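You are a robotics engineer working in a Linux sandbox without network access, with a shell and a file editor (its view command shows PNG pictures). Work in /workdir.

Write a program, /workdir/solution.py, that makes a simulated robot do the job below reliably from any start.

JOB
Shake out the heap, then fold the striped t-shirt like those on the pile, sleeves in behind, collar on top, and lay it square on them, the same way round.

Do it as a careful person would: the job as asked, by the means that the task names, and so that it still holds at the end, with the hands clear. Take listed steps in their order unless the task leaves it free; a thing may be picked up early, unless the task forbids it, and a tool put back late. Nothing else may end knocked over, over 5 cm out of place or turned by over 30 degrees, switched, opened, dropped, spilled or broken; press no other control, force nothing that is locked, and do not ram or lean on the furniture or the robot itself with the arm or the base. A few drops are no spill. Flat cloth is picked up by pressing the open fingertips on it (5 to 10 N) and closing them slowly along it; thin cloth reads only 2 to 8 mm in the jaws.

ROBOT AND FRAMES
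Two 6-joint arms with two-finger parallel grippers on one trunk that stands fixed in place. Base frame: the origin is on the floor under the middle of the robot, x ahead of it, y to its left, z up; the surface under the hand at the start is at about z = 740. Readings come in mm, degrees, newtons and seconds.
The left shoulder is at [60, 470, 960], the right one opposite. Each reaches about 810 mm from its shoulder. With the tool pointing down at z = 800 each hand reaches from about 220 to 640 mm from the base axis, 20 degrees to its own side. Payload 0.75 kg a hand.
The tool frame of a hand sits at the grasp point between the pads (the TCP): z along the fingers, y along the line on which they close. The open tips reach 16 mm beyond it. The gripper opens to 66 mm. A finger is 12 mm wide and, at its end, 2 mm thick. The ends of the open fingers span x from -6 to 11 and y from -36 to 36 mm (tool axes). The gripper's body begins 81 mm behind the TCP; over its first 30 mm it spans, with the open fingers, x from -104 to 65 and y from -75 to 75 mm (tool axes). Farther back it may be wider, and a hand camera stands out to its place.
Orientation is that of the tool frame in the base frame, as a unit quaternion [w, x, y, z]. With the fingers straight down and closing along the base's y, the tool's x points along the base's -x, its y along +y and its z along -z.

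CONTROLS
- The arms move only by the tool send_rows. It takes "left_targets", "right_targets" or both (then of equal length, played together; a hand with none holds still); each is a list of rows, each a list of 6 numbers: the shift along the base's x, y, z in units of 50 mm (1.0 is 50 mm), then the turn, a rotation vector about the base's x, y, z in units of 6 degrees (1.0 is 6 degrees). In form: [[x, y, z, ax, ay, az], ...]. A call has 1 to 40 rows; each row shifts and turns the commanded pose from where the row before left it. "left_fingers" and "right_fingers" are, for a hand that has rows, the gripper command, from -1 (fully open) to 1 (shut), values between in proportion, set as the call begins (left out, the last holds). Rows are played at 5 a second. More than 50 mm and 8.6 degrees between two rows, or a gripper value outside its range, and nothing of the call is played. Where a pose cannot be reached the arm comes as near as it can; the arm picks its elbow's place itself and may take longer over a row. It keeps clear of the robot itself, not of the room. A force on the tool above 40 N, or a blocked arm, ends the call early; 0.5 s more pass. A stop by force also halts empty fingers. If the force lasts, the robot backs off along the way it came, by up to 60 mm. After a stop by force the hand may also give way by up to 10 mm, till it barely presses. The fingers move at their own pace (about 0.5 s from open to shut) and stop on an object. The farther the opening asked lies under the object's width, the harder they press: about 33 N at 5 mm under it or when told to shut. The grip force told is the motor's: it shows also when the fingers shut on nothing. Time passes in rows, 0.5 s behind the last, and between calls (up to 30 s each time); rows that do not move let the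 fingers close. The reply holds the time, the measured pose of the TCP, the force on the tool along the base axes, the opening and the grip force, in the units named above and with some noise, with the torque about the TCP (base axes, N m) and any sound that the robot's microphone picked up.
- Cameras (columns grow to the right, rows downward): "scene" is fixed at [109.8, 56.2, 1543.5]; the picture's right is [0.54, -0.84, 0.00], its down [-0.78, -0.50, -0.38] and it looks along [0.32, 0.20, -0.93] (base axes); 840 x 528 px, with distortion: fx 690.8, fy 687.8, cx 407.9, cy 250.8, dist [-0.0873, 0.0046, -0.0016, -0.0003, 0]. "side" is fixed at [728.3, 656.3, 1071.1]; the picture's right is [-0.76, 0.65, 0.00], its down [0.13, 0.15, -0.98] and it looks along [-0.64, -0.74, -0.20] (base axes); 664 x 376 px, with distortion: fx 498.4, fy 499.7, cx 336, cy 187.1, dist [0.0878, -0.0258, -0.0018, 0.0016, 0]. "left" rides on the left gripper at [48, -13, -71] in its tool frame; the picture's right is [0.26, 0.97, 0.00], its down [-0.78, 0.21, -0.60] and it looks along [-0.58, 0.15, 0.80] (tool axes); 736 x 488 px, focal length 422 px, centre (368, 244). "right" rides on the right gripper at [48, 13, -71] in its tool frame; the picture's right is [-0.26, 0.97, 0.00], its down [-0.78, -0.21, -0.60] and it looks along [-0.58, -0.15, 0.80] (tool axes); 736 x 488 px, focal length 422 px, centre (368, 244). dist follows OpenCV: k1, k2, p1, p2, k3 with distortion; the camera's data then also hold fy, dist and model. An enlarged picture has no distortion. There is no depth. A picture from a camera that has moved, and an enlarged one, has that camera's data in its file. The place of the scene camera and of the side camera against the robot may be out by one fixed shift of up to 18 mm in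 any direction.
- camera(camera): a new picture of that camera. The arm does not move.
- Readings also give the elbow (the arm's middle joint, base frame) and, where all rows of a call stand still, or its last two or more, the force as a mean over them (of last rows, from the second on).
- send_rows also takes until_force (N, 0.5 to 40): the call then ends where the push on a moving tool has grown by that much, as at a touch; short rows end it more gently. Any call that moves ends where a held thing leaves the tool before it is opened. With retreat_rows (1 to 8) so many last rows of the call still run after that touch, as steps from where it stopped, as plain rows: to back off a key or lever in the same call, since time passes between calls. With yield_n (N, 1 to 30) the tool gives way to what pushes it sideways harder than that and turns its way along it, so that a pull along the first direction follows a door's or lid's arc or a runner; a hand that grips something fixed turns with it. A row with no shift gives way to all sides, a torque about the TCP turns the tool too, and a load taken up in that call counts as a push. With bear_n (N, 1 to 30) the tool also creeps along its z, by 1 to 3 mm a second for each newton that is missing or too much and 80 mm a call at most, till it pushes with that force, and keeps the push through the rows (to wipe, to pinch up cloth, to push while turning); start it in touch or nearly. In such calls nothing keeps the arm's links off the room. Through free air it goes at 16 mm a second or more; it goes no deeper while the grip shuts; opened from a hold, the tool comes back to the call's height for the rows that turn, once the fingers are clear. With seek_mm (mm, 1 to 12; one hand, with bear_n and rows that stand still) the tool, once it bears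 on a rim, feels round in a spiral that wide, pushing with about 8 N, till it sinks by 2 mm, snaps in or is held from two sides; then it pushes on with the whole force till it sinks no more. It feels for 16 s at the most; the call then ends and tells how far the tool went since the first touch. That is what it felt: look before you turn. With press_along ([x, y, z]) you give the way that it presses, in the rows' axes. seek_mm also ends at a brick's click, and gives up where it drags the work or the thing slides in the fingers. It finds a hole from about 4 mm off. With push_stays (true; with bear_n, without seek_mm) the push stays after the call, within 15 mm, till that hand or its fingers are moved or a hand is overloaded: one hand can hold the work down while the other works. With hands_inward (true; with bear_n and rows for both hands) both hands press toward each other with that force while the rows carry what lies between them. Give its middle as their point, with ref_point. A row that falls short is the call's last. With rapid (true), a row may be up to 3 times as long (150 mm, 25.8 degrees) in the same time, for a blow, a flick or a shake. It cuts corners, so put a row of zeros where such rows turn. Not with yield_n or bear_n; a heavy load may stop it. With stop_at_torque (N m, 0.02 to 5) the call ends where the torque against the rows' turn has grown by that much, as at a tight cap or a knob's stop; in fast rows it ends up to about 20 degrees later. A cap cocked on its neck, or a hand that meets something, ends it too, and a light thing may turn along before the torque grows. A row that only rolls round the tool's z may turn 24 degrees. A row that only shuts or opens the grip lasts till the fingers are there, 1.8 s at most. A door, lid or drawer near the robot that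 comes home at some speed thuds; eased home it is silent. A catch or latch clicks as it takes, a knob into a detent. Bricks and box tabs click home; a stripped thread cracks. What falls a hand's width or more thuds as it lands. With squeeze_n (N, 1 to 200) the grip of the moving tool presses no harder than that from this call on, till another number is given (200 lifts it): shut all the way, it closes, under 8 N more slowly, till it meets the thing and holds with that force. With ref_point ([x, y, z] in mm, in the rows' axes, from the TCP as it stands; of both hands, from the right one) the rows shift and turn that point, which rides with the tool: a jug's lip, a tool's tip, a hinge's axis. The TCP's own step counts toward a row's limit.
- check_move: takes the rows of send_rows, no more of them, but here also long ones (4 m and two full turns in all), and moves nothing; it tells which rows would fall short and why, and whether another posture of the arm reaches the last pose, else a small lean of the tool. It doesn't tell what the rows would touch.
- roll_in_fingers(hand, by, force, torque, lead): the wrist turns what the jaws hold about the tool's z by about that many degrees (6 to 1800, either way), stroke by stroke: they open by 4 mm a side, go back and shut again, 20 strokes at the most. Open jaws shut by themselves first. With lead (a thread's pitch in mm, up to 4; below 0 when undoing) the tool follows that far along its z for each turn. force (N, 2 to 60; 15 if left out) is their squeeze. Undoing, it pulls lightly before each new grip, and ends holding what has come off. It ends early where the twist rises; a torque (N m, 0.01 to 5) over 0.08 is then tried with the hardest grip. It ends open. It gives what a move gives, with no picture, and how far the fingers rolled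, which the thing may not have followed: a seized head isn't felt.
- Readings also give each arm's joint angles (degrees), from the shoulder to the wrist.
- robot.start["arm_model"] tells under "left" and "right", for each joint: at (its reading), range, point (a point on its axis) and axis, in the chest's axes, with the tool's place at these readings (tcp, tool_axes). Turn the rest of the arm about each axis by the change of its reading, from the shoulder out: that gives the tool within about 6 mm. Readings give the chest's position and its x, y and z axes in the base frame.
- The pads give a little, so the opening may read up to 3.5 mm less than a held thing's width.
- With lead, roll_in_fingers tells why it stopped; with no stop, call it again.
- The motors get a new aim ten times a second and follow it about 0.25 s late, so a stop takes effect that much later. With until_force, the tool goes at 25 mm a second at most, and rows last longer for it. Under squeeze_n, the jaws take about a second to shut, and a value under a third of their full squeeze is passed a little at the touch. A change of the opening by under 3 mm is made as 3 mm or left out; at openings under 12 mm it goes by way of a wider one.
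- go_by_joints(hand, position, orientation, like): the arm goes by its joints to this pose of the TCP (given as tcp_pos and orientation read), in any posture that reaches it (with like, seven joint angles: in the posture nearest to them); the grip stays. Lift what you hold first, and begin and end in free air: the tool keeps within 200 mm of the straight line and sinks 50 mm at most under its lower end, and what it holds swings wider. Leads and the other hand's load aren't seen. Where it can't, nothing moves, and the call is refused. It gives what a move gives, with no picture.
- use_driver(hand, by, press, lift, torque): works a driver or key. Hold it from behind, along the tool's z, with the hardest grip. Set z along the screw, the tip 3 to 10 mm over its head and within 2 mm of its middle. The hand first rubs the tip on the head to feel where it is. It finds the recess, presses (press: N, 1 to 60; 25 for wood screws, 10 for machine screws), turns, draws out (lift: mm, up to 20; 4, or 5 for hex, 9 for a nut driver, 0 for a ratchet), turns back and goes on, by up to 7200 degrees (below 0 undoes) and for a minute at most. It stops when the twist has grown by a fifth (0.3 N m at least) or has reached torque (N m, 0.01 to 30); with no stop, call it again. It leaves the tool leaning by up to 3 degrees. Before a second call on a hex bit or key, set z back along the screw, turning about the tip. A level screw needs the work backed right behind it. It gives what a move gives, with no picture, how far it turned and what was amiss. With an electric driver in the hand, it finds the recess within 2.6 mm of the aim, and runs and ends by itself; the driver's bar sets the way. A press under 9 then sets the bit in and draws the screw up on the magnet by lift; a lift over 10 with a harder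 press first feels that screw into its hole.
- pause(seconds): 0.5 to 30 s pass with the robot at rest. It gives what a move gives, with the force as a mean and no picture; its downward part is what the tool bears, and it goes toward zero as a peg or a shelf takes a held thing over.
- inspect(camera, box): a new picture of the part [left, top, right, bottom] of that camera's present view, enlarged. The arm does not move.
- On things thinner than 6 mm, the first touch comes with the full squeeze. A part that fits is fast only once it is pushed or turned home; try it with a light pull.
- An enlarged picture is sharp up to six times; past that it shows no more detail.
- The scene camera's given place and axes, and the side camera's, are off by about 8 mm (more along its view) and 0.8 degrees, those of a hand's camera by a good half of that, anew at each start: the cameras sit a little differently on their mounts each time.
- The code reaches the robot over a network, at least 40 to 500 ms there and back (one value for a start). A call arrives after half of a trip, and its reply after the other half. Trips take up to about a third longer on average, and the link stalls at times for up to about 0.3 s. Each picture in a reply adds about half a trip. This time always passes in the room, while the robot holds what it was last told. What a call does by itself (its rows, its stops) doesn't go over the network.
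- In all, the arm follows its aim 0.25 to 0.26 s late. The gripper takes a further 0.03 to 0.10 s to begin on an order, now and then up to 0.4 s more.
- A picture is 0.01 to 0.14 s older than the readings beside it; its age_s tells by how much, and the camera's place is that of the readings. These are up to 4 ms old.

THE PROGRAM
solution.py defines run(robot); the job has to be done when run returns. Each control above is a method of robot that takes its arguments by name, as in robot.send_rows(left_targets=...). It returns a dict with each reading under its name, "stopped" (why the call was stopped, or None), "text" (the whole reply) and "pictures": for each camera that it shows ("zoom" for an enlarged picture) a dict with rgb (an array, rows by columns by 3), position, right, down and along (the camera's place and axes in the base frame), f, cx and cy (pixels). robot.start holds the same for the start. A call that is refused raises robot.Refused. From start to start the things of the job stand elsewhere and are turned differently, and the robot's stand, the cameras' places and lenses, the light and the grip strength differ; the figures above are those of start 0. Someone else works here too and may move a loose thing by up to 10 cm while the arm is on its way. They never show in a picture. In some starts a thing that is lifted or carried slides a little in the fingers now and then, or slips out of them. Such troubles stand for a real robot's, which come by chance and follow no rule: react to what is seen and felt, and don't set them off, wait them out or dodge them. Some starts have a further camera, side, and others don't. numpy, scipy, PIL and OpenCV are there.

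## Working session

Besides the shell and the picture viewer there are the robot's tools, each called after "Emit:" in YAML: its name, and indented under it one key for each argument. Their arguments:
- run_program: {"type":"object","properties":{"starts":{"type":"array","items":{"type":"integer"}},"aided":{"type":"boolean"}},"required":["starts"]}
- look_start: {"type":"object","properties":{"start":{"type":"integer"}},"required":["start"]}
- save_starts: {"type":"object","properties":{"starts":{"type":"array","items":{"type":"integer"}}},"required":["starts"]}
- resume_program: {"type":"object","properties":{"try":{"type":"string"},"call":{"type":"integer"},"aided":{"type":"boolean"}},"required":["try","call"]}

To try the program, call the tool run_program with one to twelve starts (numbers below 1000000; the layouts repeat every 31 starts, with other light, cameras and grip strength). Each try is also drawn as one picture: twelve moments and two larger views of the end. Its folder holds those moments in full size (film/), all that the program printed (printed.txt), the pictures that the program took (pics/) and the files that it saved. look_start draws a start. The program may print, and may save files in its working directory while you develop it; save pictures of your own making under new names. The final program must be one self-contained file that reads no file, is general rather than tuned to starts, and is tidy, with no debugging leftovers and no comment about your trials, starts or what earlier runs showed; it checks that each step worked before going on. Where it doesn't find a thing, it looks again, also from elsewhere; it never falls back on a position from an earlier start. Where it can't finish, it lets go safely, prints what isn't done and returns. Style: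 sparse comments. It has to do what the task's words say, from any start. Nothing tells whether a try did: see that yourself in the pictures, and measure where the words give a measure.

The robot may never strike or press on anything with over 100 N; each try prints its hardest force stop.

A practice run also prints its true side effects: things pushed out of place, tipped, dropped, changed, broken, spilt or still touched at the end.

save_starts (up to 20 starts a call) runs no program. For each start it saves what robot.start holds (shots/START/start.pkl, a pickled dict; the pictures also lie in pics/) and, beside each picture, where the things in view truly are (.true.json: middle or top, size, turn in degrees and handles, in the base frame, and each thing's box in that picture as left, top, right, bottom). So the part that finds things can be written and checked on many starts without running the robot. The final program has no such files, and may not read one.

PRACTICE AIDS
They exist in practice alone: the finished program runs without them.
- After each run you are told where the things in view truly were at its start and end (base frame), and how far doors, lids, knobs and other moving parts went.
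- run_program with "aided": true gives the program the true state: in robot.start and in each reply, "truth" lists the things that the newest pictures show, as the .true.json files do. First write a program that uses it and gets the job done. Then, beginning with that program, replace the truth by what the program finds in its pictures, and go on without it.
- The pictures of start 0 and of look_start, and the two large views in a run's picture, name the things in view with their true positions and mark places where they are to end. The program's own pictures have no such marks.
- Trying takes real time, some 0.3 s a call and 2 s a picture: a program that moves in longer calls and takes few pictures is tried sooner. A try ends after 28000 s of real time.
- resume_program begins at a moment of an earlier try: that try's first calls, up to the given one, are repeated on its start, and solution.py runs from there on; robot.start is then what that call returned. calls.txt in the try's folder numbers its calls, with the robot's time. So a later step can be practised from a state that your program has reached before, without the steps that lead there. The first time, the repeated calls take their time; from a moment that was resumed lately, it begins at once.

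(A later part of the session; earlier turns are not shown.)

```bash
cd /workdir; ls dev; wc -l dev/core.py dev/vision.py dev/task.py; cat dev/mk.sh
```

```text
base.py
cal.py
cal2.py
col.py
core.py
cov.py
e10.py
e11.py
e12.py
e13.py
e14.py
e2.py
e3.py
e4.py
e5.py
e6.py
e7.py
e8.py
e9.py
fake.py
fake2.py
heap.py
lay.py
lays.sh
lib.py
lie.py
line.py
mk.sh
mont.py
pilefit.py
plate.py
prim.py
prim2.py
pushfit.py
sheet.py
show.py
show2.py
slv.py
spy.py
st.py
tab.py
task.py
task_017.py
task_023.py
task_024.py
task_026.py
task_027.py
task_029.py
task_030.py
tiperr.py
top.py
v3.py
v4.py
v5.py
v6.py
v7.py
vis0.py
vis1.py
vis2.py
vision.py
wid.py
  220 dev/core.py
  125 dev/vision.py
  590 dev/task.py
  935 total
#!/bin/sh
# mk.sh: debug build; mk.sh final: stripped build
cd /workdir
cat dev/core.py dev/vision.py dev/task.py > solution.py
[ "$1" = final ] && sed -i '/  #D$/d' solution.py
python3 -m py_compile solution.py && rm -rf __pycache__
```

```bash
cd /workdir; cat dev/core.py
```

```text
"""Shake out the striped t-shirt, fold it and lay it on the pile.

Lengths are mm and angles degrees, in the base frame. A pose is that of the fingertips.
"""
import time  #D
from contextlib import suppress

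import cv2
import numpy as np
from scipy.optimize import minimize
from scipy.spatial.transform import Rotation

TABLE = 740.0
HANDS = ("left", "right")
SIDE = {"left": 1.0, "right": -1.0}
UP = np.array([0.0, 0.0, 1.0])
TIP = 16.0
JAW = 66.0
PILE = (229.0, 189.0)
PILE_TOP = 811.0
GRIPPER_BODY = np.array([[x, y * k, z] for x, y in ((65, 15), (20, 75), (-20, 75), (-104, 10))
                         for k in (-1, 1) for z in (-97, -127)], float)
np.set_printoptions(suppress=True, precision=0, linewidth=200)  #D
LOG = open("log.txt", "w")  #D
def log(*a): print(*a, file=LOG, flush=True)  #D
def truth(reply, name): return next((t for t in reply.get("truth") or [] if name in t["name"]), None)  #D


class Trouble(Exception):
    """A step did not work."""


class Mess(Trouble):
    """The shirt has to be shaken out anew."""


def unit(v):
    return np.asarray(v, float) / (np.linalg.norm(v) + 1e-12)


def heading(v):
    return float(np.degrees(np.arctan2(v[1], v[0])))


def way(angle):
    return np.array([np.cos(np.radians(angle)), np.sin(np.radians(angle)), 0.0])


def wrap(angle, span=360.0):
    return (angle + span / 2) % span - span / 2


def turned(rotvec):
    return cv2.Rodrigues(np.asarray(rotvec, float))[0]


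def turn_between(start, end):
    return Rotation.from_matrix(end @ start.T).as_rotvec()


class Frame:
    """A place and a heading on a level surface; call it with (ahead, left, up)."""

    def __init__(self, origin, angle, z=TABLE):
        self.origin = np.array([origin[0], origin[1], z], float)
        self.angle = float(angle)
        self.ahead, self.left = way(angle), way(angle + 90)

    def __call__(self, ahead=0.0, left=0.0, up=0.0):
        return self.origin + self.ahead * ahead + self.left * left + UP * up

    def local(self, points):
        return (np.asarray(points)[..., :2] - self.origin[:2]) @ np.array([self.ahead[:2], self.left[:2]]).T

    def __repr__(self): return f"({self.origin[0]:.0f},{self.origin[1]:.0f} @{self.angle:.1f})"  #D


def leaned(rot, lean, toward):
    return turned(way(toward - 90) * np.radians(lean)) @ rot


def tool(yaw=0.0, lean=0.0, toward=None):
    """The tool pointing down, turned by yaw, its tip leaning toward a heading (by default the yaw)."""
    return leaned(turned(UP * np.radians(yaw)) @ np.diag([-1.0, 1.0, -1.0]), lean, yaw if toward is None else toward)


def shoulder(hand):
    return np.array([60.0, 470.0 * SIDE[hand], 960.0])


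def margin(hand, tip, rot):
    """About how far a pose lies inside the arm's reach."""
    upper_arm, forearm, wrist_to_tip = 305.9, 300.0, 215.7
    wrist = tip - rot[:, 2] * wrist_to_tip - shoulder(hand)
    out, dist = np.hypot(wrist[0], wrist[1]), np.linalg.norm(wrist)
    if dist > 604:
        return 604 - dist
    cosine = (upper_arm ** 2 + dist ** 2 - forearm ** 2) / (2 * upper_arm * dist)
    tilt = np.arctan2(out, wrist[2]) - np.arccos(np.clip(cosine, -1, 1))
    elbow = upper_arm * (np.sin(tilt) * unit([wrist[0], wrist[1], 0]) + np.cos(tilt) * UP)
    bend = np.degrees(np.arccos(np.clip(unit(wrist - elbow) @ rot[:, 2], -1, 1)))
    return min(604 - dist, (81.3 - np.degrees(tilt)) * 2, (126 - bend) * 3, out - 70)


def within_reach(hand, tip, rot, need=12.0):
    """The orientation, tipped away from the shoulder as far as reaching the point needs."""
    away = unit(tip - shoulder(hand))
    axis = unit(np.cross(rot[:, 2], away))
    most = np.arccos(np.clip(rot[:, 2] @ away, -1, 1))
    tries = (turned(axis * angle) @ rot for angle in np.arange(0, most, 0.015))
    return next((r for r in tries if margin(hand, tip, r) >= need), turned(axis * most) @ rot)


def base_gap(tip, rot):
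    """How far the gripper's body stays from the robot's own base plate."""
    body = tip + GRIPPER_BODY @ rot.T
    return np.maximum(body[:, 0] - 184, body[:, 2] - 847).min()


def level_grip(hand, tip, yaw, lean=0.0, slack=30):
    """The (yaw, lean) nearest to the wanted ones that reaches the point with both fingertips level."""
    pressed, need = tip - UP * 7, np.interp(tip[0], [280, 450], [12, 22])

    def cost(option):
        rot = tool(*option)
        lack = max(0.0, need - margin(hand, tip, rot)) + max(0.0, -base_gap(pressed, rot))
        return abs(option[0] - yaw) * 1.2 + abs(option[1] - lean) + 30 * lack

    return min(((yaw + off, tilt) for off in range(-slack, slack + 1, 5) for tilt in range(-32, 33, 2)), key=cost)


class Arms:
    def __init__(self, robot):
        self.robot = robot
        self.last = robot.start
        self.aim = {h: self.pose(h) for h in HANDS}
        self.t0 = time.time()  #D

    def pose(self, hand):
        w, x, y, z = self.last[hand + "_orientation"]
        rot = Rotation.from_quat([x, y, z, w]).as_matrix()
        return np.array(self.last[hand + "_tcp_pos"], float) + rot[:, 2] * TIP, rot

    def width(self, hand):
        return self.last[hand + "_gripper_width"]

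    def _between(self, start, end, step, turn):
        """Reachable poses on the straight way between two sets of poses."""
        spin = {h: turn_between(start[h][1], end[h][1]) for h in end}
        count = max(max(np.linalg.norm(end[h][0] - start[h][0]) / step, np.degrees(np.linalg.norm(spin[h])) / turn)
                    for h in end)
        count = max(1, int(np.ceil(count - 1e-6)))
        for k in range(1, count + 1):
            yield {h: (start[h][0] + (end[h][0] - start[h][0]) * k / count, turned(spin[h] * k / count) @ start[h][1])
                   for h in end}

    def path(self, points, step=44.0, opening=None, **extra):
        """Go through the points, each a dict of hand: (tip, orientation); a point may carry its own step."""
        hands = [h for h in HANDS if any(h in p for p in points)]
        turn = 24.0 if extra.get("rapid") else 8.0
        rows = {h: [] for h in hands}
        wanted = {h: self.aim[h] for h in hands}
        for point in points:
            goal = {h: point.get(h, wanted[h]) for h in hands}
            pace = point.get("step", step)
            for poses in self._between(wanted, goal, pace, turn):
                poses = {h: (tip, within_reach(h, tip, rot)) for h, (tip, rot) in poses.items()}
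                for row in list(self._between(dict(self.aim), poses, pace, turn)):
                    for h, (tip, rot) in row.items():
                        shift = tip - rot[:, 2] * TIP - self.aim[h][0] + self.aim[h][1][:, 2] * TIP
                        rows[h].append([*shift / 50, *np.degrees(turn_between(self.aim[h][1], rot)) / 6])
                        self.aim[h] = (tip, rot)
            wanted = goal
        if opening is not None:
            extra.update({h + "_fingers": 1 - 2 * opening / JAW for h in hands})
        for first in range(0, len(rows[hands[0]]), 40):
            self._send({h: rows[h][first:first + 40] for h in hands}, **extra)

    def move(self, poses, **how):
        self.path([poses], **how)

    def _send(self, rows, **extra):
        self._call(rows, self.robot.send_rows, **{h + "_targets": r for h, r in rows.items()}, **extra)

    def _call(self, hands, control, **arguments):
        try:
            self.last = control(**arguments)
            fault = self.last["stopped"] or ("out of reach" in self.last["text"] and "out of reach")
        except self.robot.Refused as refusal:
            fault = refusal
        if fault:
            self.say("!!")  #D
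            self.aim.update({h: self.pose(h) for h in hands})
            raise Trouble(f"a move was cut short ({fault})")

    def settle(self, hand, tip, rot):
        """Go to a pose by the joints, which also clears what a stopped move left between aim and command."""
        x, y, z, w = Rotation.from_matrix(rot).as_quat()
        self._call([hand], self.robot.go_by_joints, hand=hand, position=list(tip - rot[:, 2] * TIP),
                   orientation=[w, x, y, z], like=[0, -10, 0, 100, 0, 85, 0])
        self.aim[hand] = (tip, rot)

    def fingers(self, hands, opening):
        for _ in range(2):  # a stop halts the fingers too
            with suppress(Trouble):
                return self._send({h: [[0] * 6] for h in hands}, **{h + "_fingers": 1 - 2 * opening / JAW for h in hands})

    def wait(self, hands, rows):
        self._send({h: [[0] * 6] * rows for h in hands})

    def shifted(self, hands, by):
        return {h: (self.aim[h][0] + by, self.aim[h][1]) for h in hands}

    def say(self, tag=""):  #D
        r = self.last  #D
        log(f"{tag} t={r['t']} real={time.time()-self.t0:.0f}", *[f"{h[0]}:{self.pose(h)[0]} e{self.pose(h)[0]-self.aim[h][0]} F{np.array(r[h+'_ft_force'])} w{r[h+'_gripper_width']}" for h in HANDS])  #D
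        extra = [l[:170] for l in r['text'].split('\n') if not l.startswith(('t:', 'left_', 'right_', 'chest', 'left joints', 'right joints', 'stops so'))]  #D
        if extra: log('   ', extra)  #D
        s = truth(r, 'striped')  #D
        if s: log('    hem', *np.array(s['own_corners'][:2]), 'slv', *np.array(s['own_corners'][2:]), 'neck', np.array(s['neck']), s['lies_open'], s['top_z'])  #D
```

```bash
cd /workdir; cat dev/vision.py
```

```text
GRID = 2.0
SPOTS = np.dstack(np.meshgrid(np.arange(176, 780, GRID), np.arange(-620, 840, GRID), indexing="ij"))


def project(picture, points):
    """The pixels of points, and whether the picture shows them."""
    offset = points - picture["position"]
    depth = offset @ picture["along"]
    x, y = (offset @ picture[axis] / np.maximum(depth, 1.0) for axis in ("right", "down"))
    k1, k2, p1, p2, k3 = picture.get("dist", np.zeros(5))
    r2 = x * x + y * y
    radial = 1 + r2 * (k1 + r2 * (k2 + r2 * k3))
    u = (x * radial + 2 * p1 * x * y + p2 * (r2 + 2 * x * x)) * picture["f"] + picture["cx"]
    v = (y * radial + 2 * p2 * x * y + p1 * (r2 + 2 * y * y)) * picture.get("fy", picture["f"]) + picture["cy"]
    rows, columns = picture["rgb"].shape[:2]
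    return u, v, (depth > 1) & (r2 < 1.5) & (u > 1) & (u < columns - 2) & (v > 1) & (v < rows - 2)


def tints(rgb):
    """Log green-to-red, blue-to-red and brightness, relative to the table's wood."""
    level = np.log(cv2.GaussianBlur(rgb.astype(np.float32), (0, 0), 0.8) + 4)
    tint = np.dstack([level[..., 1] - level[..., 0], level[..., 2] - level[..., 0], level.mean(axis=2)])
    some = tint[::4, ::4].reshape(-1, 3)
    warm = some[(some[:, 0] > -0.5) & (some[:, 0] < 0) & (some[:, 1] < some[:, 0] - 0.07) & (some[:, 2] > 4.2)]
    if len(warm) < 200:
        raise Trouble("the table does not show in the picture")
    return tint - np.median(warm[warm[:, 2] >= np.median(warm[:, 2])], axis=0)


def morph(mask, operation, size):
    disc = cv2.getStructuringElement(cv2.MORPH_ELLIPSE, (int(size / GRID) | 1,) * 2)
    return cv2.morphologyEx(mask.astype(np.uint8), operation, disc) > 0


def blobs(mask, least):
    """The connected parts of a mask with at least this area, largest first."""
    _, labels, stats, _ = cv2.connectedComponentsWithStats(mask.astype(np.uint8))
    order = 1 + np.argsort(-stats[1:, cv2.CC_STAT_AREA])
    return [labels == k for k in order if stats[k, cv2.CC_STAT_AREA] * GRID ** 2 >= least]


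def extreme(points, direction, band=5.0):
    """The middle of the points that lie farthest along a direction."""
    reach = points @ unit(direction[:2])
    return on_table(points[reach > reach.max() - band].mean(axis=0))


def on_table(point):
    return np.array([point[0], point[1], TABLE], float)


class View:
    """A picture laid onto a level plane, with a mask for each kind of thing."""

    def __init__(self, picture, z, shift=(0.0, 0.0)):
        u, v, self.inside = project(picture, np.dstack([SPOTS - shift, np.full(SPOTS.shape[:2], z)]))
        tint = cv2.remap(tints(picture["rgb"]), u.astype(np.float32), v.astype(np.float32), cv2.INTER_LINEAR)
        green, blue, self.light = np.moveaxis(tint, 2, 0)
        cloth = self.inside & (green > 0.15) & ((blue > 0.55) & (self.light > -1.0) | (blue > 0.78) & (self.light > -2.2))
        self.shirt = morph(morph(morph(cloth, cv2.MORPH_OPEN, 4), cv2.MORPH_CLOSE, 20), cv2.MORPH_OPEN, 6)
        self.navy = morph(self.shirt & (self.light < -0.55) & (green < 0.42) & (blue > 0.6), cv2.MORPH_OPEN, 5)
        self.red = self.inside & (green < -0.33) & (self.light > -1.8)
        self.green = self.inside & (green > 0.25) & (blue < green * 0.9) & (self.light > -1.8)
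        self.known = self.inside & (self.shirt | self.red | self.green | (self.light > -1.0))
        self.tint = tint  #D

    def largest(self, mask, name, least=6000):
        found = blobs(mask, least)
        if not found:
            raise Trouble(f"the {name} is not in sight")
        return found[0]

    def shows(self, point, radius=6):
        """Whether the surroundings of a point can be seen."""
        near = np.linalg.norm(SPOTS - point[:2], axis=2) < radius
        return near.any() and self.known[near].all()


def far_ends(points):
    """The two points that lie farthest apart, by the hand on whose side they are."""
    hull = cv2.convexHull(points.astype(np.float32))[:, 0]
    gaps = np.linalg.norm(hull[:, None] - hull, axis=2)
    right, left = sorted(hull[list(np.unravel_index(gaps.argmax(), gaps.shape))], key=lambda p: p[1])
    return {"left": on_table(left), "right": on_table(right)}


def edges(points, frame, stations):
    """The (left, right) edges of an outline at distances along a frame; NaN where it has none."""
    ahead, left = frame.local(points).T
    cuts = [left[abs(ahead - station) < 4] for station in stations]
    return np.array([(cut.max() + 1, cut.min() - 1) if len(cut) else (np.nan, np.nan) for cut in cuts])


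def collar_offset(view, frame, least):
    """How far left of a frame's middle line the collar lies; None unless so much of its width shows."""
    for patch in blobs(view.navy, 400)[:1]:
        left, right = np.percentile(frame.local(SPOTS[patch])[:, 1], [98, 2])
        if least < left - right < 135:
            return (left + right) / 2
    return None


def fit_top(view, mask, angle=None):
    """The frame of the pile's top shirt, of which a part may be hidden; its angle may be known."""
    rim = view.known & morph(mask, cv2.MORPH_GRADIENT, 14)
    points, sign = SPOTS[rim], np.where(mask[rim], 1.0, -1.0)
    half = np.array(PILE) / 2 - (5, 3)

    def misfit(pose):
        ahead, left = Frame(pose, pose[2]).local(points).T
        neckline = half[0] - np.interp(abs(left), [20, 50, 66, 90], [10, 0, 9, 19])
        depth = np.min([half[1] + ahead / 20 - abs(left), half[0] + ahead, neckline - ahead], axis=0)
        return -sign @ np.tanh(depth / 3)

    guesses = []
    for turn in range(-44, 45, 4) if angle is None else [angle]:
        axes = Frame((0, 0), turn)
        low, high = np.percentile(axes.local(points[sign > 0]), [1, 99], axis=0)
        guesses += [(*axes(ahead, left)[:2], turn) for ahead in (low[0] + half[0], high[0] - half[0])
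                    for left in (low[1] + half[1], high[1] - half[1])]
    simplex = min(guesses, key=misfit) + np.vstack([np.zeros(3), np.diag([5.0, 5.0, 3.0 * (angle is None)])])
    pose = minimize(misfit, simplex[0], method="Nelder-Mead", options={"initial_simplex": simplex, "xatol": 0.2}).x
    return Frame(pose, pose[2], PILE_TOP)
```

```bash
cd /workdir; sed -n 1,300p dev/task.py
```

```text
PARK = {h: (np.array([330.0, 560.0 * SIDE[h], 1080.0]), tool()) for h in HANDS}
BOARD_SIDE = 113.5
RUN_PER_DEGREE = 3.3
RUN_PER_DRIFT = 4.3
SHIRT_LENGTH = 423.0
OPEN_HEM = 255.0
HOLDS = 1.3
ROUNDS = 4


def pair(frame, ahead, apart, up, yaw, lean, toward):
    """Mirrored poses of both hands about a frame's middle line; yaw and toward count inward."""
    return {h: (frame(ahead, apart * SIDE[h], up), tool(frame.angle - yaw * SIDE[h], lean, frame.angle - toward * SIDE[h]))
            for h in HANDS}


def hang_over(frame, ahead, up, apart=48, yaw=-110, lean=45):
    """Both hands close together and leaning apart, turned no farther to the right than the wrists allow."""
    spin = turned(UP * np.radians(max(0.0, -2 - frame.angle)))
    return {h: (tip, spin @ rot) for h, (tip, rot) in pair(frame, ahead, apart, up, yaw, lean, 80).items()}


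def grips_across(frame):
    """Grips on both sides of a frame's origin that raise one ridge across it."""
    return {"left": (frame(0, 54), (frame.angle + 90, -5)), "right": (frame(0, -54), (frame.angle - 90, -28))}


def reaches(hand, point, grip):
    return margin(hand, point, tool(*grip)) >= 10 and base_gap(point - UP * 7, tool(*grip)) > -3


def peek_pose(hand, point, yaw):
    """A pose that shows the hand's camera a point of the table from near by; None if the view would be too flat."""
    rot = within_reach(hand, point + UP * 50, tool(yaw), need=35)
    steep = (rot @ (-0.58, 0.0, 0.8))[2] < -0.38
    return (np.maximum(point - rot @ (-22, 0, 50), (222, -np.inf, 0)), rot) if steep else None


def outline(view, width):
    """The shirt's frame, at the collar's end of its middle line, its length, its body's width and its points.

    What the camera does not see of it is made up from the size that it should have.
    """
    points = SPOTS[view.largest(view.shirt, "shirt")]
    hem, end = np.percentile(points[:, 0], [1.5, 99.9]) + (-6, 2)
    stations = np.arange(hem + 46, end - 25, 8)
    sides = edges(points, Frame((0, 0), 0), stations)
    seen = np.array([[view.shows(np.array([x, y])) for y in both + (12, -12)] for x, both in zip(stations, sides)])
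    body, widths = stations < hem + 220, sides @ (1, -1)
    usable = seen.any(axis=1) & body | seen.all(axis=1) & (widths < 215)
    if usable.sum() < 12:
        raise Trouble("the shirt's sides are not in sight")
    middles = np.nanmean(np.where(seen, sides - (width / 2, -width / 2), np.nan)[usable], axis=1)
    line = np.polyfit(stations[usable], middles, 1)
    if not all(view.shows(np.array([end + 12, np.polyval(line, end) + y])) for y in (-45, 45)):
        end = max(end, hem + SHIRT_LENGTH)
    frame = Frame((end, np.polyval(line, end)), np.degrees(np.arctan(line[0])))
    widths = widths[seen.all(axis=1) & body]
    log('  outline', frame, 'hem', hem, *edges(points, frame, [-390, -300, -205, -120, -50]).T)  #D
    return frame, end - hem, np.median(widths) if len(widths) else width, points


def free_band(view):
    """The right and left limits of the free table between the shorts and the pile."""
    shorts = [SPOTS[part][:, 1].max() for part in blobs(view.green, 600)]
    pile = [SPOTS[part][:, 1].min() for part in blobs(view.red & (SPOTS[..., 1] > 0), 600)]
    return max([y for y in shorts if y < 0], default=-400.0), min(pile, default=400.0)


class Job:
    def __init__(self, robot):
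        self.robot, self.arms = robot, Arms(robot)
        self.shift = np.zeros(2)
        self.shirt = self.pile = self.home = self.home_from_above = None
        self.shaken = self.stacked = False
        self.least_hem = OPEN_HEM

    def attempt(self, step, *arguments, tries=3):
        for remaining in reversed(range(tries)):
            try:
                return step(*arguments)
            except Trouble as trouble:
                print(f"{step.__name__}: {trouble}")
                log('TROUBLE', step.__name__, trouble)  #D
                self.let_go()
                if not remaining or isinstance(trouble, Mess):
                    raise

    def let_go(self):
        """Lay down whatever is held and park the hands."""
        arms = self.arms
        holding = [h for h in HANDS if HOLDS / 2 < arms.width(h) < 15 and arms.aim[h][0][2] > TABLE + 120]
        if holding:
            with suppress(Trouble):
                middle = np.mean([arms.aim[h][0] for h in holding], axis=0)
                arms.path([arms.shifted(holding, np.array(spot) - middle)
                           for spot in ((520, 0, max(middle[2], 1080)), (290, 0, TABLE + 35))])
        arms.fingers(HANDS, 45)
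        for h in HANDS:
            with suppress(Trouble):
                arms.move(arms.shifted([h], UP * max(0.0, 980 - arms.aim[h][0][2])))
        for h in HANDS:
            with suppress(Trouble):
                arms.move({h: PARK[h]})
        self.park_by_joints()

    def park_by_joints(self):
        for h in HANDS:
            with suppress(Trouble):
                self.arms.settle(h, *PARK[h])

    def picture(self, camera):
        reply = self.robot.camera(camera=camera)
        self.arms.last = dict(self.arms.last, truth=reply.get("truth"))  #D
        return reply["pictures"][camera]

    def spy(self, *cameras): [self.picture(c) for c in cameras]  #D
    def look(self, z=TABLE + 6):
        self.arms.move(PARK)
        return View(self.picture("scene"), z, self.shift)

    def find_shirt(self, z=TABLE + 6):
        """A view of the shirt, from a hand if the scene camera has none, and the points that it covers."""
        view = self.look(z)
        for hand in HANDS:
            if not blobs(view.shirt, 12000):
                self.arms.move({**PARK, hand: (np.array([290.0, 130 * SIDE[hand], 1080.0]), tool())}, opening=JAW)
                view = View(self.picture(hand), z)
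        return view, SPOTS[view.largest(view.shirt, "shirt")]

    def look_closely(self, spots):
        """Follow the cloth to its outermost points with the hands' cameras; spots maps hand to (point, outward, yaw).

        A hand that cannot get a steep view takes over the other hand's correction.
        """
        found, unsure = {}, {h: spots[h][0] for h in spots}
        for hover in (100, 20, 20, 20, 20):
            poses = {h: pose for h in unsure for pose in [peek_pose(h, unsure[h], spots[h][2])] if pose}
            if not poses:
                correction = np.mean([found[h] - spots[h][0] for h in found] or [np.zeros(3)], axis=0)
                return {h: found.get(h, spots[h][0] + correction) for h in spots}
            self.arms.path([{h: (tip + UP * hover, rot) for h, (tip, rot) in poses.items()}, poses], opening=JAW)
            for h in poses:
                view = View(self.picture(h), TABLE + 4)
                near = view.shirt & (np.linalg.norm(SPOTS - unsure[h][:2], axis=2) < 75)
                found[h] = extreme(SPOTS[view.largest(near, "shirt", 300)], spots[h][1])
                log('  peek', h, unsure[h], found[h] - unsure[h])  #D
            unsure = {h: found[h] for h in poses if np.linalg.norm(found[h] - unsure[h]) > 35}
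        raise Trouble("the shirt is not where it was seen")

    def pinch(self, grips, middle=None, opening=40.0, hover=130.0, wanted=HOLDS, give=0.0):
        """Pinch up the cloth; grips maps hand to (point, (yaw, lean)).

        A catch thinner than wanted is tried again, deeper and nearer to the cloth's middle. With give, the press
        slants toward the shoulder, so that leaning fingertips do not wedge on the bare table.
        """
        def at(up):
            poses = {}
            for h in thin:
                point, grip = grips[h]
                inward = 0 if middle is None else unit(middle - point) * 9 * misses
                slant = way(heading(point - shoulder(h))) * give * min(up - 3, 9)
                poses[h] = (point + inward + slant + UP * up, tool(*grip))
            return poses

        arms, thin = self.arms, list(grips)
        log('  grips', grips)  #D
        for misses, depth in enumerate((7, 11, 13)):
            wide = min(JAW, opening + 6 * misses)
            if misses:
                arms.fingers(thin, wide)
            try:
                arms.path([at(28 if misses else hover), at(12), dict(at(-depth), step=10)], opening=wide)
                arms.say('press')  #D
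            except Trouble:
                if any(np.linalg.norm(arms.pose(h)[0] - at(3)[h][0]) > 20 for h in thin):
                    raise
            arms.fingers(thin, 0)
            arms.say('shut')  #D
            thin = [h for h in thin if arms.width(h) < (HOLDS if misses else wanted)]
            if not thin:
                return
        raise Trouble("the fingers did not catch the cloth")

    def check_hold(self):
        if min(self.arms.width(h) for h in HANDS) < HOLDS / 2:
            raise Trouble("the cloth slipped from the fingers")

    def release(self, hands, opening):
        self.arms.fingers(hands, opening)
        self.arms.move(self.arms.shifted(hands, UP * 110))

    def shake(self, top, depth, times):
        top = {h: (tip, within_reach(h, tip, rot)) for h, (tip, rot) in top.items()}
        low = {h: (tip - UP * depth, rot) for h, (tip, rot) in top.items()}
        self.arms.path([low, low, top, top] * times, step=148, rapid=True)
        self.check_hold()

    def look_down(self, post, z):
        """The left hand's view down between its fingers from a post over the table."""
        rot = tool(75, -47, 85)
        self.arms.move({"left": (post - rot @ (48, -13, -87), rot)}, opening=JAW)
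        return View(self.picture("left"), z)

    def see_pile(self, post=None):
        """The pile's top as the scene camera sees it, or the left hand's from a post; None if too little shows."""
        z = PILE_TOP + (15 if self.stacked else -5)
        view = self.look(z) if post is None else self.look_down(post, z)
        tops = blobs(view.shirt if self.stacked else view.red, 0.35 * PILE[0] * PILE[1])
        top = fit_top(view, tops[0], self.pile.angle if self.stacked and self.pile else None) if tops else None
        t = truth(self.arms.last, 'red t') or truth(self.arms.last, 'board'); log('  pile', post, top, t and (t['centre'], t['yaw'] + 90))  #D
        return top

    def find_pile(self):
        """Look for the pile, with the hand too if need be."""
        self.pile = self.see_pile()
        if not self.pile:
            sightings = (self.see_pile(np.array([380.0, y, 1150.0])) for y in (520, 340, 680))
            rough = next(filter(None, sightings), None)
            self.pile = rough and self.see_pile(rough(up=340))
        if not self.pile:
            raise Trouble("the pile is not in sight")
        return self.pile

    def note_home(self):
        """Note where the pile stands before it is first pushed."""
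        if not self.home:
            self.home_from_above = self.see_pile(self.pile(up=340))
            if not self.home_from_above:
                raise Trouble("the pile is not where it was seen")
            self.home = self.pile

    def push_board(self, travel, turn, drift):
        """One push of two fingertips on the board's side, which moves it left, round and ahead by so much."""
        self.note_home()
        arms, start, side = self.arms, self.pile, -np.sign(travel)
        most = abs(travel) / np.array([2.9, RUN_PER_DRIFT])
        turn, drift = np.clip((turn, drift), -most, most)
        steer = drift / 0.7  # the fingertips slip along the board a little

        def board(part, drift=steer):
            middle = Frame(start.origin, start.angle + turn * part / 2)
            return Frame(middle(drift * part, travel * part), start.angle + turn * part, PILE_TOP)

        def at(part, gap=0.0, up=6.0, least_y=-np.inf):
            frame = board(part)
            tip = on_table(frame(offset, side * (BOARD_SIDE + gap))) + UP * up
            return {"left": (np.maximum(tip, (0, least_y, 0)), tool(frame.angle - 90 * side, 8))}

        offset = np.clip((115.0 ** 2 * np.radians(turn) + side * BOARD_SIDE * steer) / travel, -80, 80)
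        offset += max(0.0, 270 - min(at(part, gap)["left"][0][0] for part in (0, 1) for gap in (0, 45)))
        log('  push', start, 'travel %.0f turn %.0f drift %.0f offset %.0f' % (travel, turn, drift, offset), '->', board(1, drift))  #D
        # Fingertips that start sliding inward close before the shoulder dig in, so they get a run-up.
        high, over, low, down = (at(0, 45, up, 545 if travel < 0 else -np.inf) for up in (200, 140, 26, 6))
        arms.move({"left": (high["left"][0], tool())}, opening=JAW)
        arms.path([over, low, dict(down, step=10)])
        self.pile = None
        course = [down] * 3 + [at(0, 45)] + [at(part) for part in np.linspace(0, 1, 5)] + [at(1, -5)]
        arms.path(course, step=18, bear_n=1.5, press_along=[0, 0, -1])
        arms.say('pushed')  #D
        above = at(1, 40, 230)["left"][0]
        arms.path([at(1, 20, 22), at(1, 40, 150), {"left": (above, tool())}])
        arms.settle("left", above, tool())
        if self.stacked:
            self.pile = board(1, drift)

    def way_to(self, goal):
        """How far left, round and ahead the pile has to go."""
        pile = self.pile or self.find_pile()
        turn = wrap(goal.angle - pile.angle)
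        drift, travel = Frame(pile.origin, pile.angle + turn / 2).local(goal.origin)
        return travel, turn, drift

    def move_pile(self, goal):
        """Slide the pile on its board to a frame, by way of the left where it has to go far ahead or turn far."""
        for _ in range(7):
            travel, turn, drift = self.way_to(goal)
            if abs(travel) < 15 and abs(drift) < 15 and abs(turn) < 10:
                return
            needed, detour = RUN_PER_DEGREE * abs(turn), RUN_PER_DRIFT * abs(drift) - abs(travel)
            if detour > RUN_PER_DRIFT * 12:
                turn, travel = turn / 2, max(travel, 0) + max(detour / 2, 45)
            elif abs(turn) > 8 and abs(travel) > needed + 40:
                via = Frame(goal.origin, goal.angle - turn / 2)(0, -np.sign(travel) * needed)
                turn, (drift, travel) = 0.0, self.pile.local(via)
            elif abs(travel) < needed * 0.6 and abs(turn) >= 10:
                turn, travel = turn / 2, needed / 2
            self.push_board(travel, turn, drift)
        raise Trouble("the pile's board does not go where it is pushed")

    def make_room(self):
        """Push the pile clear of the shirt, to a place from which it can be pushed in again near enough."""
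        for _ in range(4):
            pile = self.find_pile()
            (x, y, _), needed = pile.origin, RUN_PER_DEGREE * abs(pile.angle)
            too_far = x + needed * np.radians(pile.angle) / 2 - (y - needed - 215) / RUN_PER_DRIFT - 345
            if y > 350 and too_far < 20:
                return
```

```bash
cd /workdir; sed -n 301,600p dev/task.py
```

```text
            travel = max(385 - y, needed, min(too_far * RUN_PER_DRIFT / 2, 150))
            self.push_board(*self.way_to(Frame((min(x, 345), y + travel), 0)))
        raise Trouble("the pile's board does not go where it is pushed")

    def sleeve_ends(self):
        """The two ends of a heap, or the far corners of a shirt that was laid down before, and its middle."""
        view, points = self.find_shirt(TABLE + 10)
        ends = {h: extreme(points, np.array([0.7, SIDE[h]])) for h in HANDS} if self.shaken else far_ends(points)
        self.arms.say('heap'); log('  ends', ends, free_band(view), len(points) * 4)  #D
        return ends, on_table(points.mean(axis=0)), free_band(view)

    def draw_nearer(self, end, middle):
        """With the left hand, draw the heap's right end toward the right hand; returns how far."""
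        arms, inward = self.arms, unit(middle - end)
        arms.path([arms.shifted(HANDS, UP * 110), {"right": PARK["right"]}])
        point = end + inward * 30
        self.pinch({"left": (point, level_grip("left", point, heading(inward) - 180, 0, 40))}, middle)
        pull = unit(on_table((430, -20)) - point) * 85
        arms.path([arms.shifted(["left"], UP * 30), arms.shifted(["left"], UP * 22 + pull)], step=25)
        self.release(["left"], 50)
        return pull

    def shake_out(self):
        """Lift the heap by its sleeves, shake it and lay it down with the hem near."""
        ends, middle, (right, left) = self.sleeve_ends()

        def grip(hand):
            inward = unit(middle - ends[hand])
            point = ends[hand] + inward * 26
            return point, level_grip(hand, point, -65 * SIDE[hand] if self.shaken else heading(inward), 20, 60)

        for remaining in reversed(range(3)):
            seen = self.look_closely({h: (ends[h], ends[h] - middle, grip(h)[1][0]) for h in HANDS})
            ends, middle = seen, middle + np.mean([seen[h] - ends[h] for h in HANDS], axis=0)
            if reaches("right", *grip("right")) or not remaining:
                break
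            pull = self.draw_nearer(ends["right"], middle)
            ends["right"], middle = ends["right"] + pull, middle + pull / 4
        grips = {h: grip(h) for h in HANDS}
        self.pinch(grips, middle, opening=30 if self.shaken else 40, hover=55, give=0.6)
        apart, drop = 205, 270
        if self.shaken:
            apart, drop = np.clip(np.linalg.norm(grips["left"][0] - grips["right"][0]) / 2, 65, 205), 350
        lane = Frame((0, np.clip(0, right + 200, left - 290)), 0, 0)

        def hang(x, z, lean=25):
            return pair(lane, x, apart, z, 90, lean if apart > 110 else 38, 60)

        self.shaken, self.least_hem = True, np.clip(2 * apart + 10, 185, OPEN_HEM)
        self.arms.path([self.arms.shifted(HANDS, UP * 100), hang(430, 1190)])
        self.shake(hang(430, 1190), 140, 2)
        self.arms.path([hang(272, TABLE + drop + 60), hang(272, TABLE + drop), hang(265 + drop, 772, 10)])
        self.arms.say('laid')  #D
        self.check_hold()
        self.release(HANDS, 50)

    def hem_corners(self):
        """Find the hem's corners closely, and from them how far off the scene camera places things."""
        view, points = self.find_shirt()
        outward = {h: np.array([-1.0, SIDE[h], 0.0]) for h in HANDS}
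        guesses = {h: extreme(points, outward[h]) for h in HANDS}
        self.arms.say('first'); log('  corners', guesses, len(points) * GRID ** 2, free_band(view))  #D
        corners = self.look_closely({h: (guesses[h], outward[h], 0.0) for h in HANDS})
        if not self.least_hem < np.linalg.norm(corners["left"] - corners["right"]) < 345:
            raise Mess("the hem does not lie open")
        errors = [corners[h] - guesses[h] for h in HANDS
                  if view.shows(guesses[h], 16) and np.linalg.norm(corners[h] - guesses[h]) < 35]
        if errors:
            self.shift += np.mean(errors, axis=0)[:2]
        log('  shift', self.shift)  #D
        return corners, free_band(view)[0]

    def spread(self):
        """Lift the shirt by its hem, so that the collar falls free, and lay it out flat with the collar away."""
        corners, right = self.hem_corners()
        across = corners["left"] - corners["right"]
        hem, half = Frame(corners["right"] + across / 2, heading(across) - 90), np.linalg.norm(across) / 2
        inset = min(21, half - 86)
        spots = {h: corners[h] + hem.ahead * max(12, 240 - corners[h][0]) - hem.left * SIDE[h] * inset for h in HANDS}
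        self.pinch({h: (spots[h], level_grip(h, spots[h], hem.angle)) for h in HANDS}, hem(130), hover=55, wanted=2.1)
        lane = Frame((0, np.clip(right + 165, 0, 15)), 0, 0)

        def hang(x, z, lean=30):
            return pair(lane, x, min(132, half - inset + 6), z, 15, lean, 30)

        self.arms.path([self.arms.shifted(HANDS, np.array([30.0, 0.0, 70.0])), hang(330, 900, 15), hang(450, 1260)])
        self.shake(hang(450, 1260), 100, 1)
        self.arms.move(hang(645, 1230))
        self.arms.wait(HANDS, 2)
        self.arms.path([hang(645, 1160), hang(280, 800, 10), hang(234, 762, 0)])
        self.arms.say('laid')  #D
        self.check_hold()
        self.release(HANDS, 35)
        if 2 * half < OPEN_HEM:
            raise Mess("the hem's corners are still folded under")
        view = self.look()
        shirt, length, width, _ = outline(view, 318)
        self.arms.say('second')  #D
        if length < SHIRT_LENGTH - 25 or width < 295:
            raise Trouble("the shirt does not lie flat")
        aside = collar_offset(view, shirt, 98)
        aside = -4.0 if aside is None else np.clip(aside, -30, 30)
        self.shirt = Frame(shirt(0, aside), shirt.angle + np.degrees(aside / 390))
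        log('  shirt', self.shirt, aside)  #D

    def fold_side(self, hand):
        """Lift one side along the line of its fold and lower it so that the edge and sleeve slide in beneath."""
        shirt, side, other = self.shirt, SIDE[hand], HANDS[hand == "left"]
        spots = {hand: shirt(min(-41, 602 - shirt.origin[0]), 80 * side),
                 other: shirt(max(-381, 264 - shirt.origin[0]), 80 * side)}
        grips = {h: level_grip(h, spots[h], shirt.angle) for h in HANDS}
        self.pinch({h: (spots[h], grips[h]) for h in HANDS}, shirt(-210, 80 * side), opening=34)
        lifted = {h: tool(*grips[h]) for h in HANDS}
        lowered = {h: leaned(tool(grips[h][0], min(grips[h][1], 0)), 22, shirt.angle - 90 * side) for h in HANDS}
        far, high = (185, 175) if hand == "left" else (165, 150)
        course = ((60, 70, lifted), (far, high, lifted), (far - 42, high - 22, lowered), (55, 45, lowered), (5, 18, lowered))

        def at(inward, up, rots):
            tips = {h: spots[h] - shirt.left * side * inward + UP * up for h in HANDS}
            return {h: (np.minimum(tips[h], (610 - up / 5, np.inf, np.inf)), rots[h]) for h in HANDS}

        self.arms.path([at(*point) for point in course], step=30)
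        self.arms.say('under')  #D
        self.check_hold()
        self.release(HANDS, 22)
        view = self.look()
        wide = shirt.local(SPOTS[view.largest(view.shirt, "shirt")])[:, 1] * side
        self.arms.say('half'); log('  wide', wide.max())  #D
        if wide.max() > 120:
            raise Trouble(f"the {hand} side is not folded in")

    def strip(self):
        shirt, length, width, points = outline(self.look(), 176)
        if length < SHIRT_LENGTH - 35 or not 135 < width < 205 or abs(shirt.angle) > 11:
            raise Mess("the shirt is not folded to a straight strip")
        return shirt, points

    def fetch_pile(self):
        """Bring the pile beside the folded strip, where both hands reach it."""
        points = self.strip()[1]
        self.arms.say('strip')  #D
        beside = points[points[:, 0] < 490, 1].max() + 126
        for _ in range(4):
            travel, turn, drift = self.way_to(Frame((np.clip(self.find_pile().origin[0], 330, 340), beside), 0))
            if travel > -28:
                return
            if abs(turn) > 8 and travel < -RUN_PER_DEGREE * abs(turn) - 100:
                travel, drift = -RUN_PER_DEGREE * abs(turn), 0.0
            self.push_board(travel, turn, drift)
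        raise Trouble("the pile's board does not go where it is pushed")

    def lay_halves(self, top, hem=0.0, collar=0.0):
        """Lower the hanging shirt at the far end of a frame and draw its fold to the near end.

        The hem half stays where it touches down and the collar half follows the hands; each is aimed so many mm left.
        """
        arms = self.arms

        def at(aim, *spot):
            return hang_over(Frame(top(-91), top.angle + np.degrees(aim / 200), top.origin[2]), *spot)

        while hem > -45 and np.linalg.norm(at(hem, 206, 280)["right"][0] - shoulder("right")) > 803:
            hem -= 3
        arms.path([at(hem, 206, 280), at(hem, 206, 234)], step=35)
        arms.say('over'); log('  aim %.0f %.0f' % (hem, collar))  #D
        self.check_hold()
        sag = {h: UP * (arms.aim[h][0] - arms.pose(h)[0])[2] for h in HANDS}
        course = (at(hem, 206, 208), at(hem, 98, 88), at(collar, 38, 45, 54, -95, 36), at(collar, 0, 22, 57, -85, 30))
        arms.path([{h: (tip + sag[h], rot) for h, (tip, rot) in poses.items()} for poses in course], step=35)
        arms.say('placed')  #D

    def lift_halves(self):
        self.arms.path([hang_over(self.pile, -53, 55, 54, -95, 36), hang_over(self.pile, 20, 130)], step=35)

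    def see_halves(self):
        """How far left of the pile's middle the hem half and the collar half of the laid shirt lie."""
        view, pile = View(self.picture("scene"), PILE_TOP + 18, self.shift), self.pile
        shirt = view.largest(view.shirt, "shirt", 3000)
        stations, collar = np.arange(30, 90, 8), collar_offset(view, pile, 75)
        marks = {} if collar is None else {"collar": collar}
        for hand, edge in zip(HANDS, edges(SPOTS[shirt], pile, stations).T):
            seen = [y * SIDE[hand] for x, y in zip(stations, edge) if view.shows(pile(x, y + 10 * SIDE[hand]), 5)]
            if seen:
                marks[hand] = (np.percentile(seen, 75) - PILE[1] / 2) * SIDE[hand]
        log('  marks', {k: round(v) for k, v in marks.items()}, 'end %.0f' % pile.local(SPOTS[shirt])[:, 0].max())  #D
        known = list(marks.values()) or [0.0]
        left, right = marks.get("left", max(known)), marks.get("right", min(known))
        middle, play = (left + right) / 2, max(0.0, (left - right) / 2 - 6)
        if len(known) < 2:  # one mark alone may only mean a narrow or a wide shirt
            return np.full(2, middle - np.clip(middle, -10, 10))
        aside = marks.get("collar", middle) - middle
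        apart = np.clip(aside, -play, play)
        return np.array([middle - apart, middle + 0.4 * apart + 0.6 * aside])

    def stack(self):
        """Lift the strip by its middle, so that it folds in half, and lay it on the pile, anew while it lies askew."""
        shirt = self.strip()[0]
        middle = Frame(shirt(-226), shirt.angle)
        self.pinch(grips_across(middle), opening=62, wanted=3.0)
        self.arms.path([hang_over(middle, 30, 70, 54, -90, 20), hang_over(middle, 50, 335)], step=35)
        self.arms.say('up')  #D
        self.check_hold()
        aims = np.zeros(2)
        for slack in (10, 11, 15, np.inf):
            self.lay_halves(self.pile, *aims)
            off = self.see_halves()
            log('  off', off)  #D
            if abs(off).max() < slack:
                break
            aims = np.clip(aims - 0.8 * off, -30, 30)
            self.lift_halves()
        self.stacked = True
        self.release(HANDS, 26)

    def lies_square(self):
        """Whether the folded shirt has the pile's size, covers it and shows its collar in the middle of the far end."""
        self.arms.move(PARK)
        self.arms.say('bundle'); self.picture('scene')  #D
        try: self.picture('side')  #D
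        except self.robot.Refused: pass  #D
        view = self.look_down(self.pile(up=460), PILE_TOP + 12)
        shirt, both = (self.pile.local(SPOTS[view.largest(mask, "folded shirt")])
                       for mask in (view.shirt, morph(view.shirt | view.red, cv2.MORPH_CLOSE, 14)))
        (low, high), rim = (np.percentile(points, [0.1, 99.9], axis=0) for points in (shirt, both))
        collar = collar_offset(view, Frame(self.pile(*(low + high) / 2), self.pile.angle), 60)
        log('BUNDLE', self.pile, 'size', high - low, 'bare', *(rim - (low, high)), 'collar', collar, 'fill %.2f' % (len(shirt) * 4 / np.prod(high - low)))  #D
        if not hasattr(self, 'forced'): self.forced = True; return False  #D
        return True  #D
        return abs(high - low - PILE).max() < 25 and abs(rim - (low, high)).max() < 25 and collar is not None and abs(collar) < 25

    def take_off(self):
        """Lift a badly folded shirt from the pile by its fold and lay it on the table."""
        self.pinch(grips_across(Frame(self.pile(-82), max(self.pile.angle, -2), PILE_TOP + 5)), opening=50, wanted=3.0)
        self.stacked = False
        self.lift_halves()
        self.arms.move(hang_over(self.pile, 60, 285), step=35)
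        beside = Frame((420, self.pile.origin[1] - 280), 0, TABLE + 28)
        self.arms.move(hang_over(beside, 60, 325), step=35)
        self.lay_halves(beside)
        self.release(HANDS, 26)

    def put_pile_back(self):
        """Push the pile to where it stood, as the left hand sees it from the same place as then."""
        goal = self.home
        for slack in (22, 28, 34):
            self.move_pile(goal)
            seen = self.see_pile(self.home(up=340))
            if not seen:
                self.find_pile()
                continue
            off = seen.origin - self.home_from_above.origin
            self.pile = Frame((self.home.origin[0] + off[0], self.pile.origin[1]), seen.angle, PILE_TOP)
            goal = Frame(self.pile.origin - off, self.home.angle)
            log('  back', self.home, 'off', off)  #D
            if np.linalg.norm(off) < slack:
                self.arms.move(PARK)
                self.arms.say('end')  #D
                return
        raise Trouble("the pile's board does not go where it is pushed")

    def fold_and_stack(self):
        if self.stacked:
            self.attempt(self.take_off, tries=2)
        self.attempt(self.make_room)
        self.attempt(self.shake_out)
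        self.attempt(self.spread)
        for hand in HANDS:
            self.attempt(self.fold_side, hand, tries=2)
        self.attempt(self.fetch_pile, tries=4)
        self.attempt(self.stack, tries=2)


def run(robot):
    job, neat = Job(robot), False
    job.park_by_joints()
    for remaining in reversed(range(ROUNDS)):
        with suppress(Trouble):
            job.fold_and_stack()
            neat = job.attempt(job.lies_square)
        if neat or job.stacked and remaining < 3:
            break
    if not job.stacked:
        print("Not done: the shirt is not folded and on the pile.")
    elif not neat:
        print("Not done: the shirt is on the pile, but not seen to lie neat and square on it.")
    try:
        if job.home:
            job.attempt(job.put_pile_back)
    except Trouble as trouble:
        print(f"Not done: the pile is not back in its place, as {trouble}.")
```

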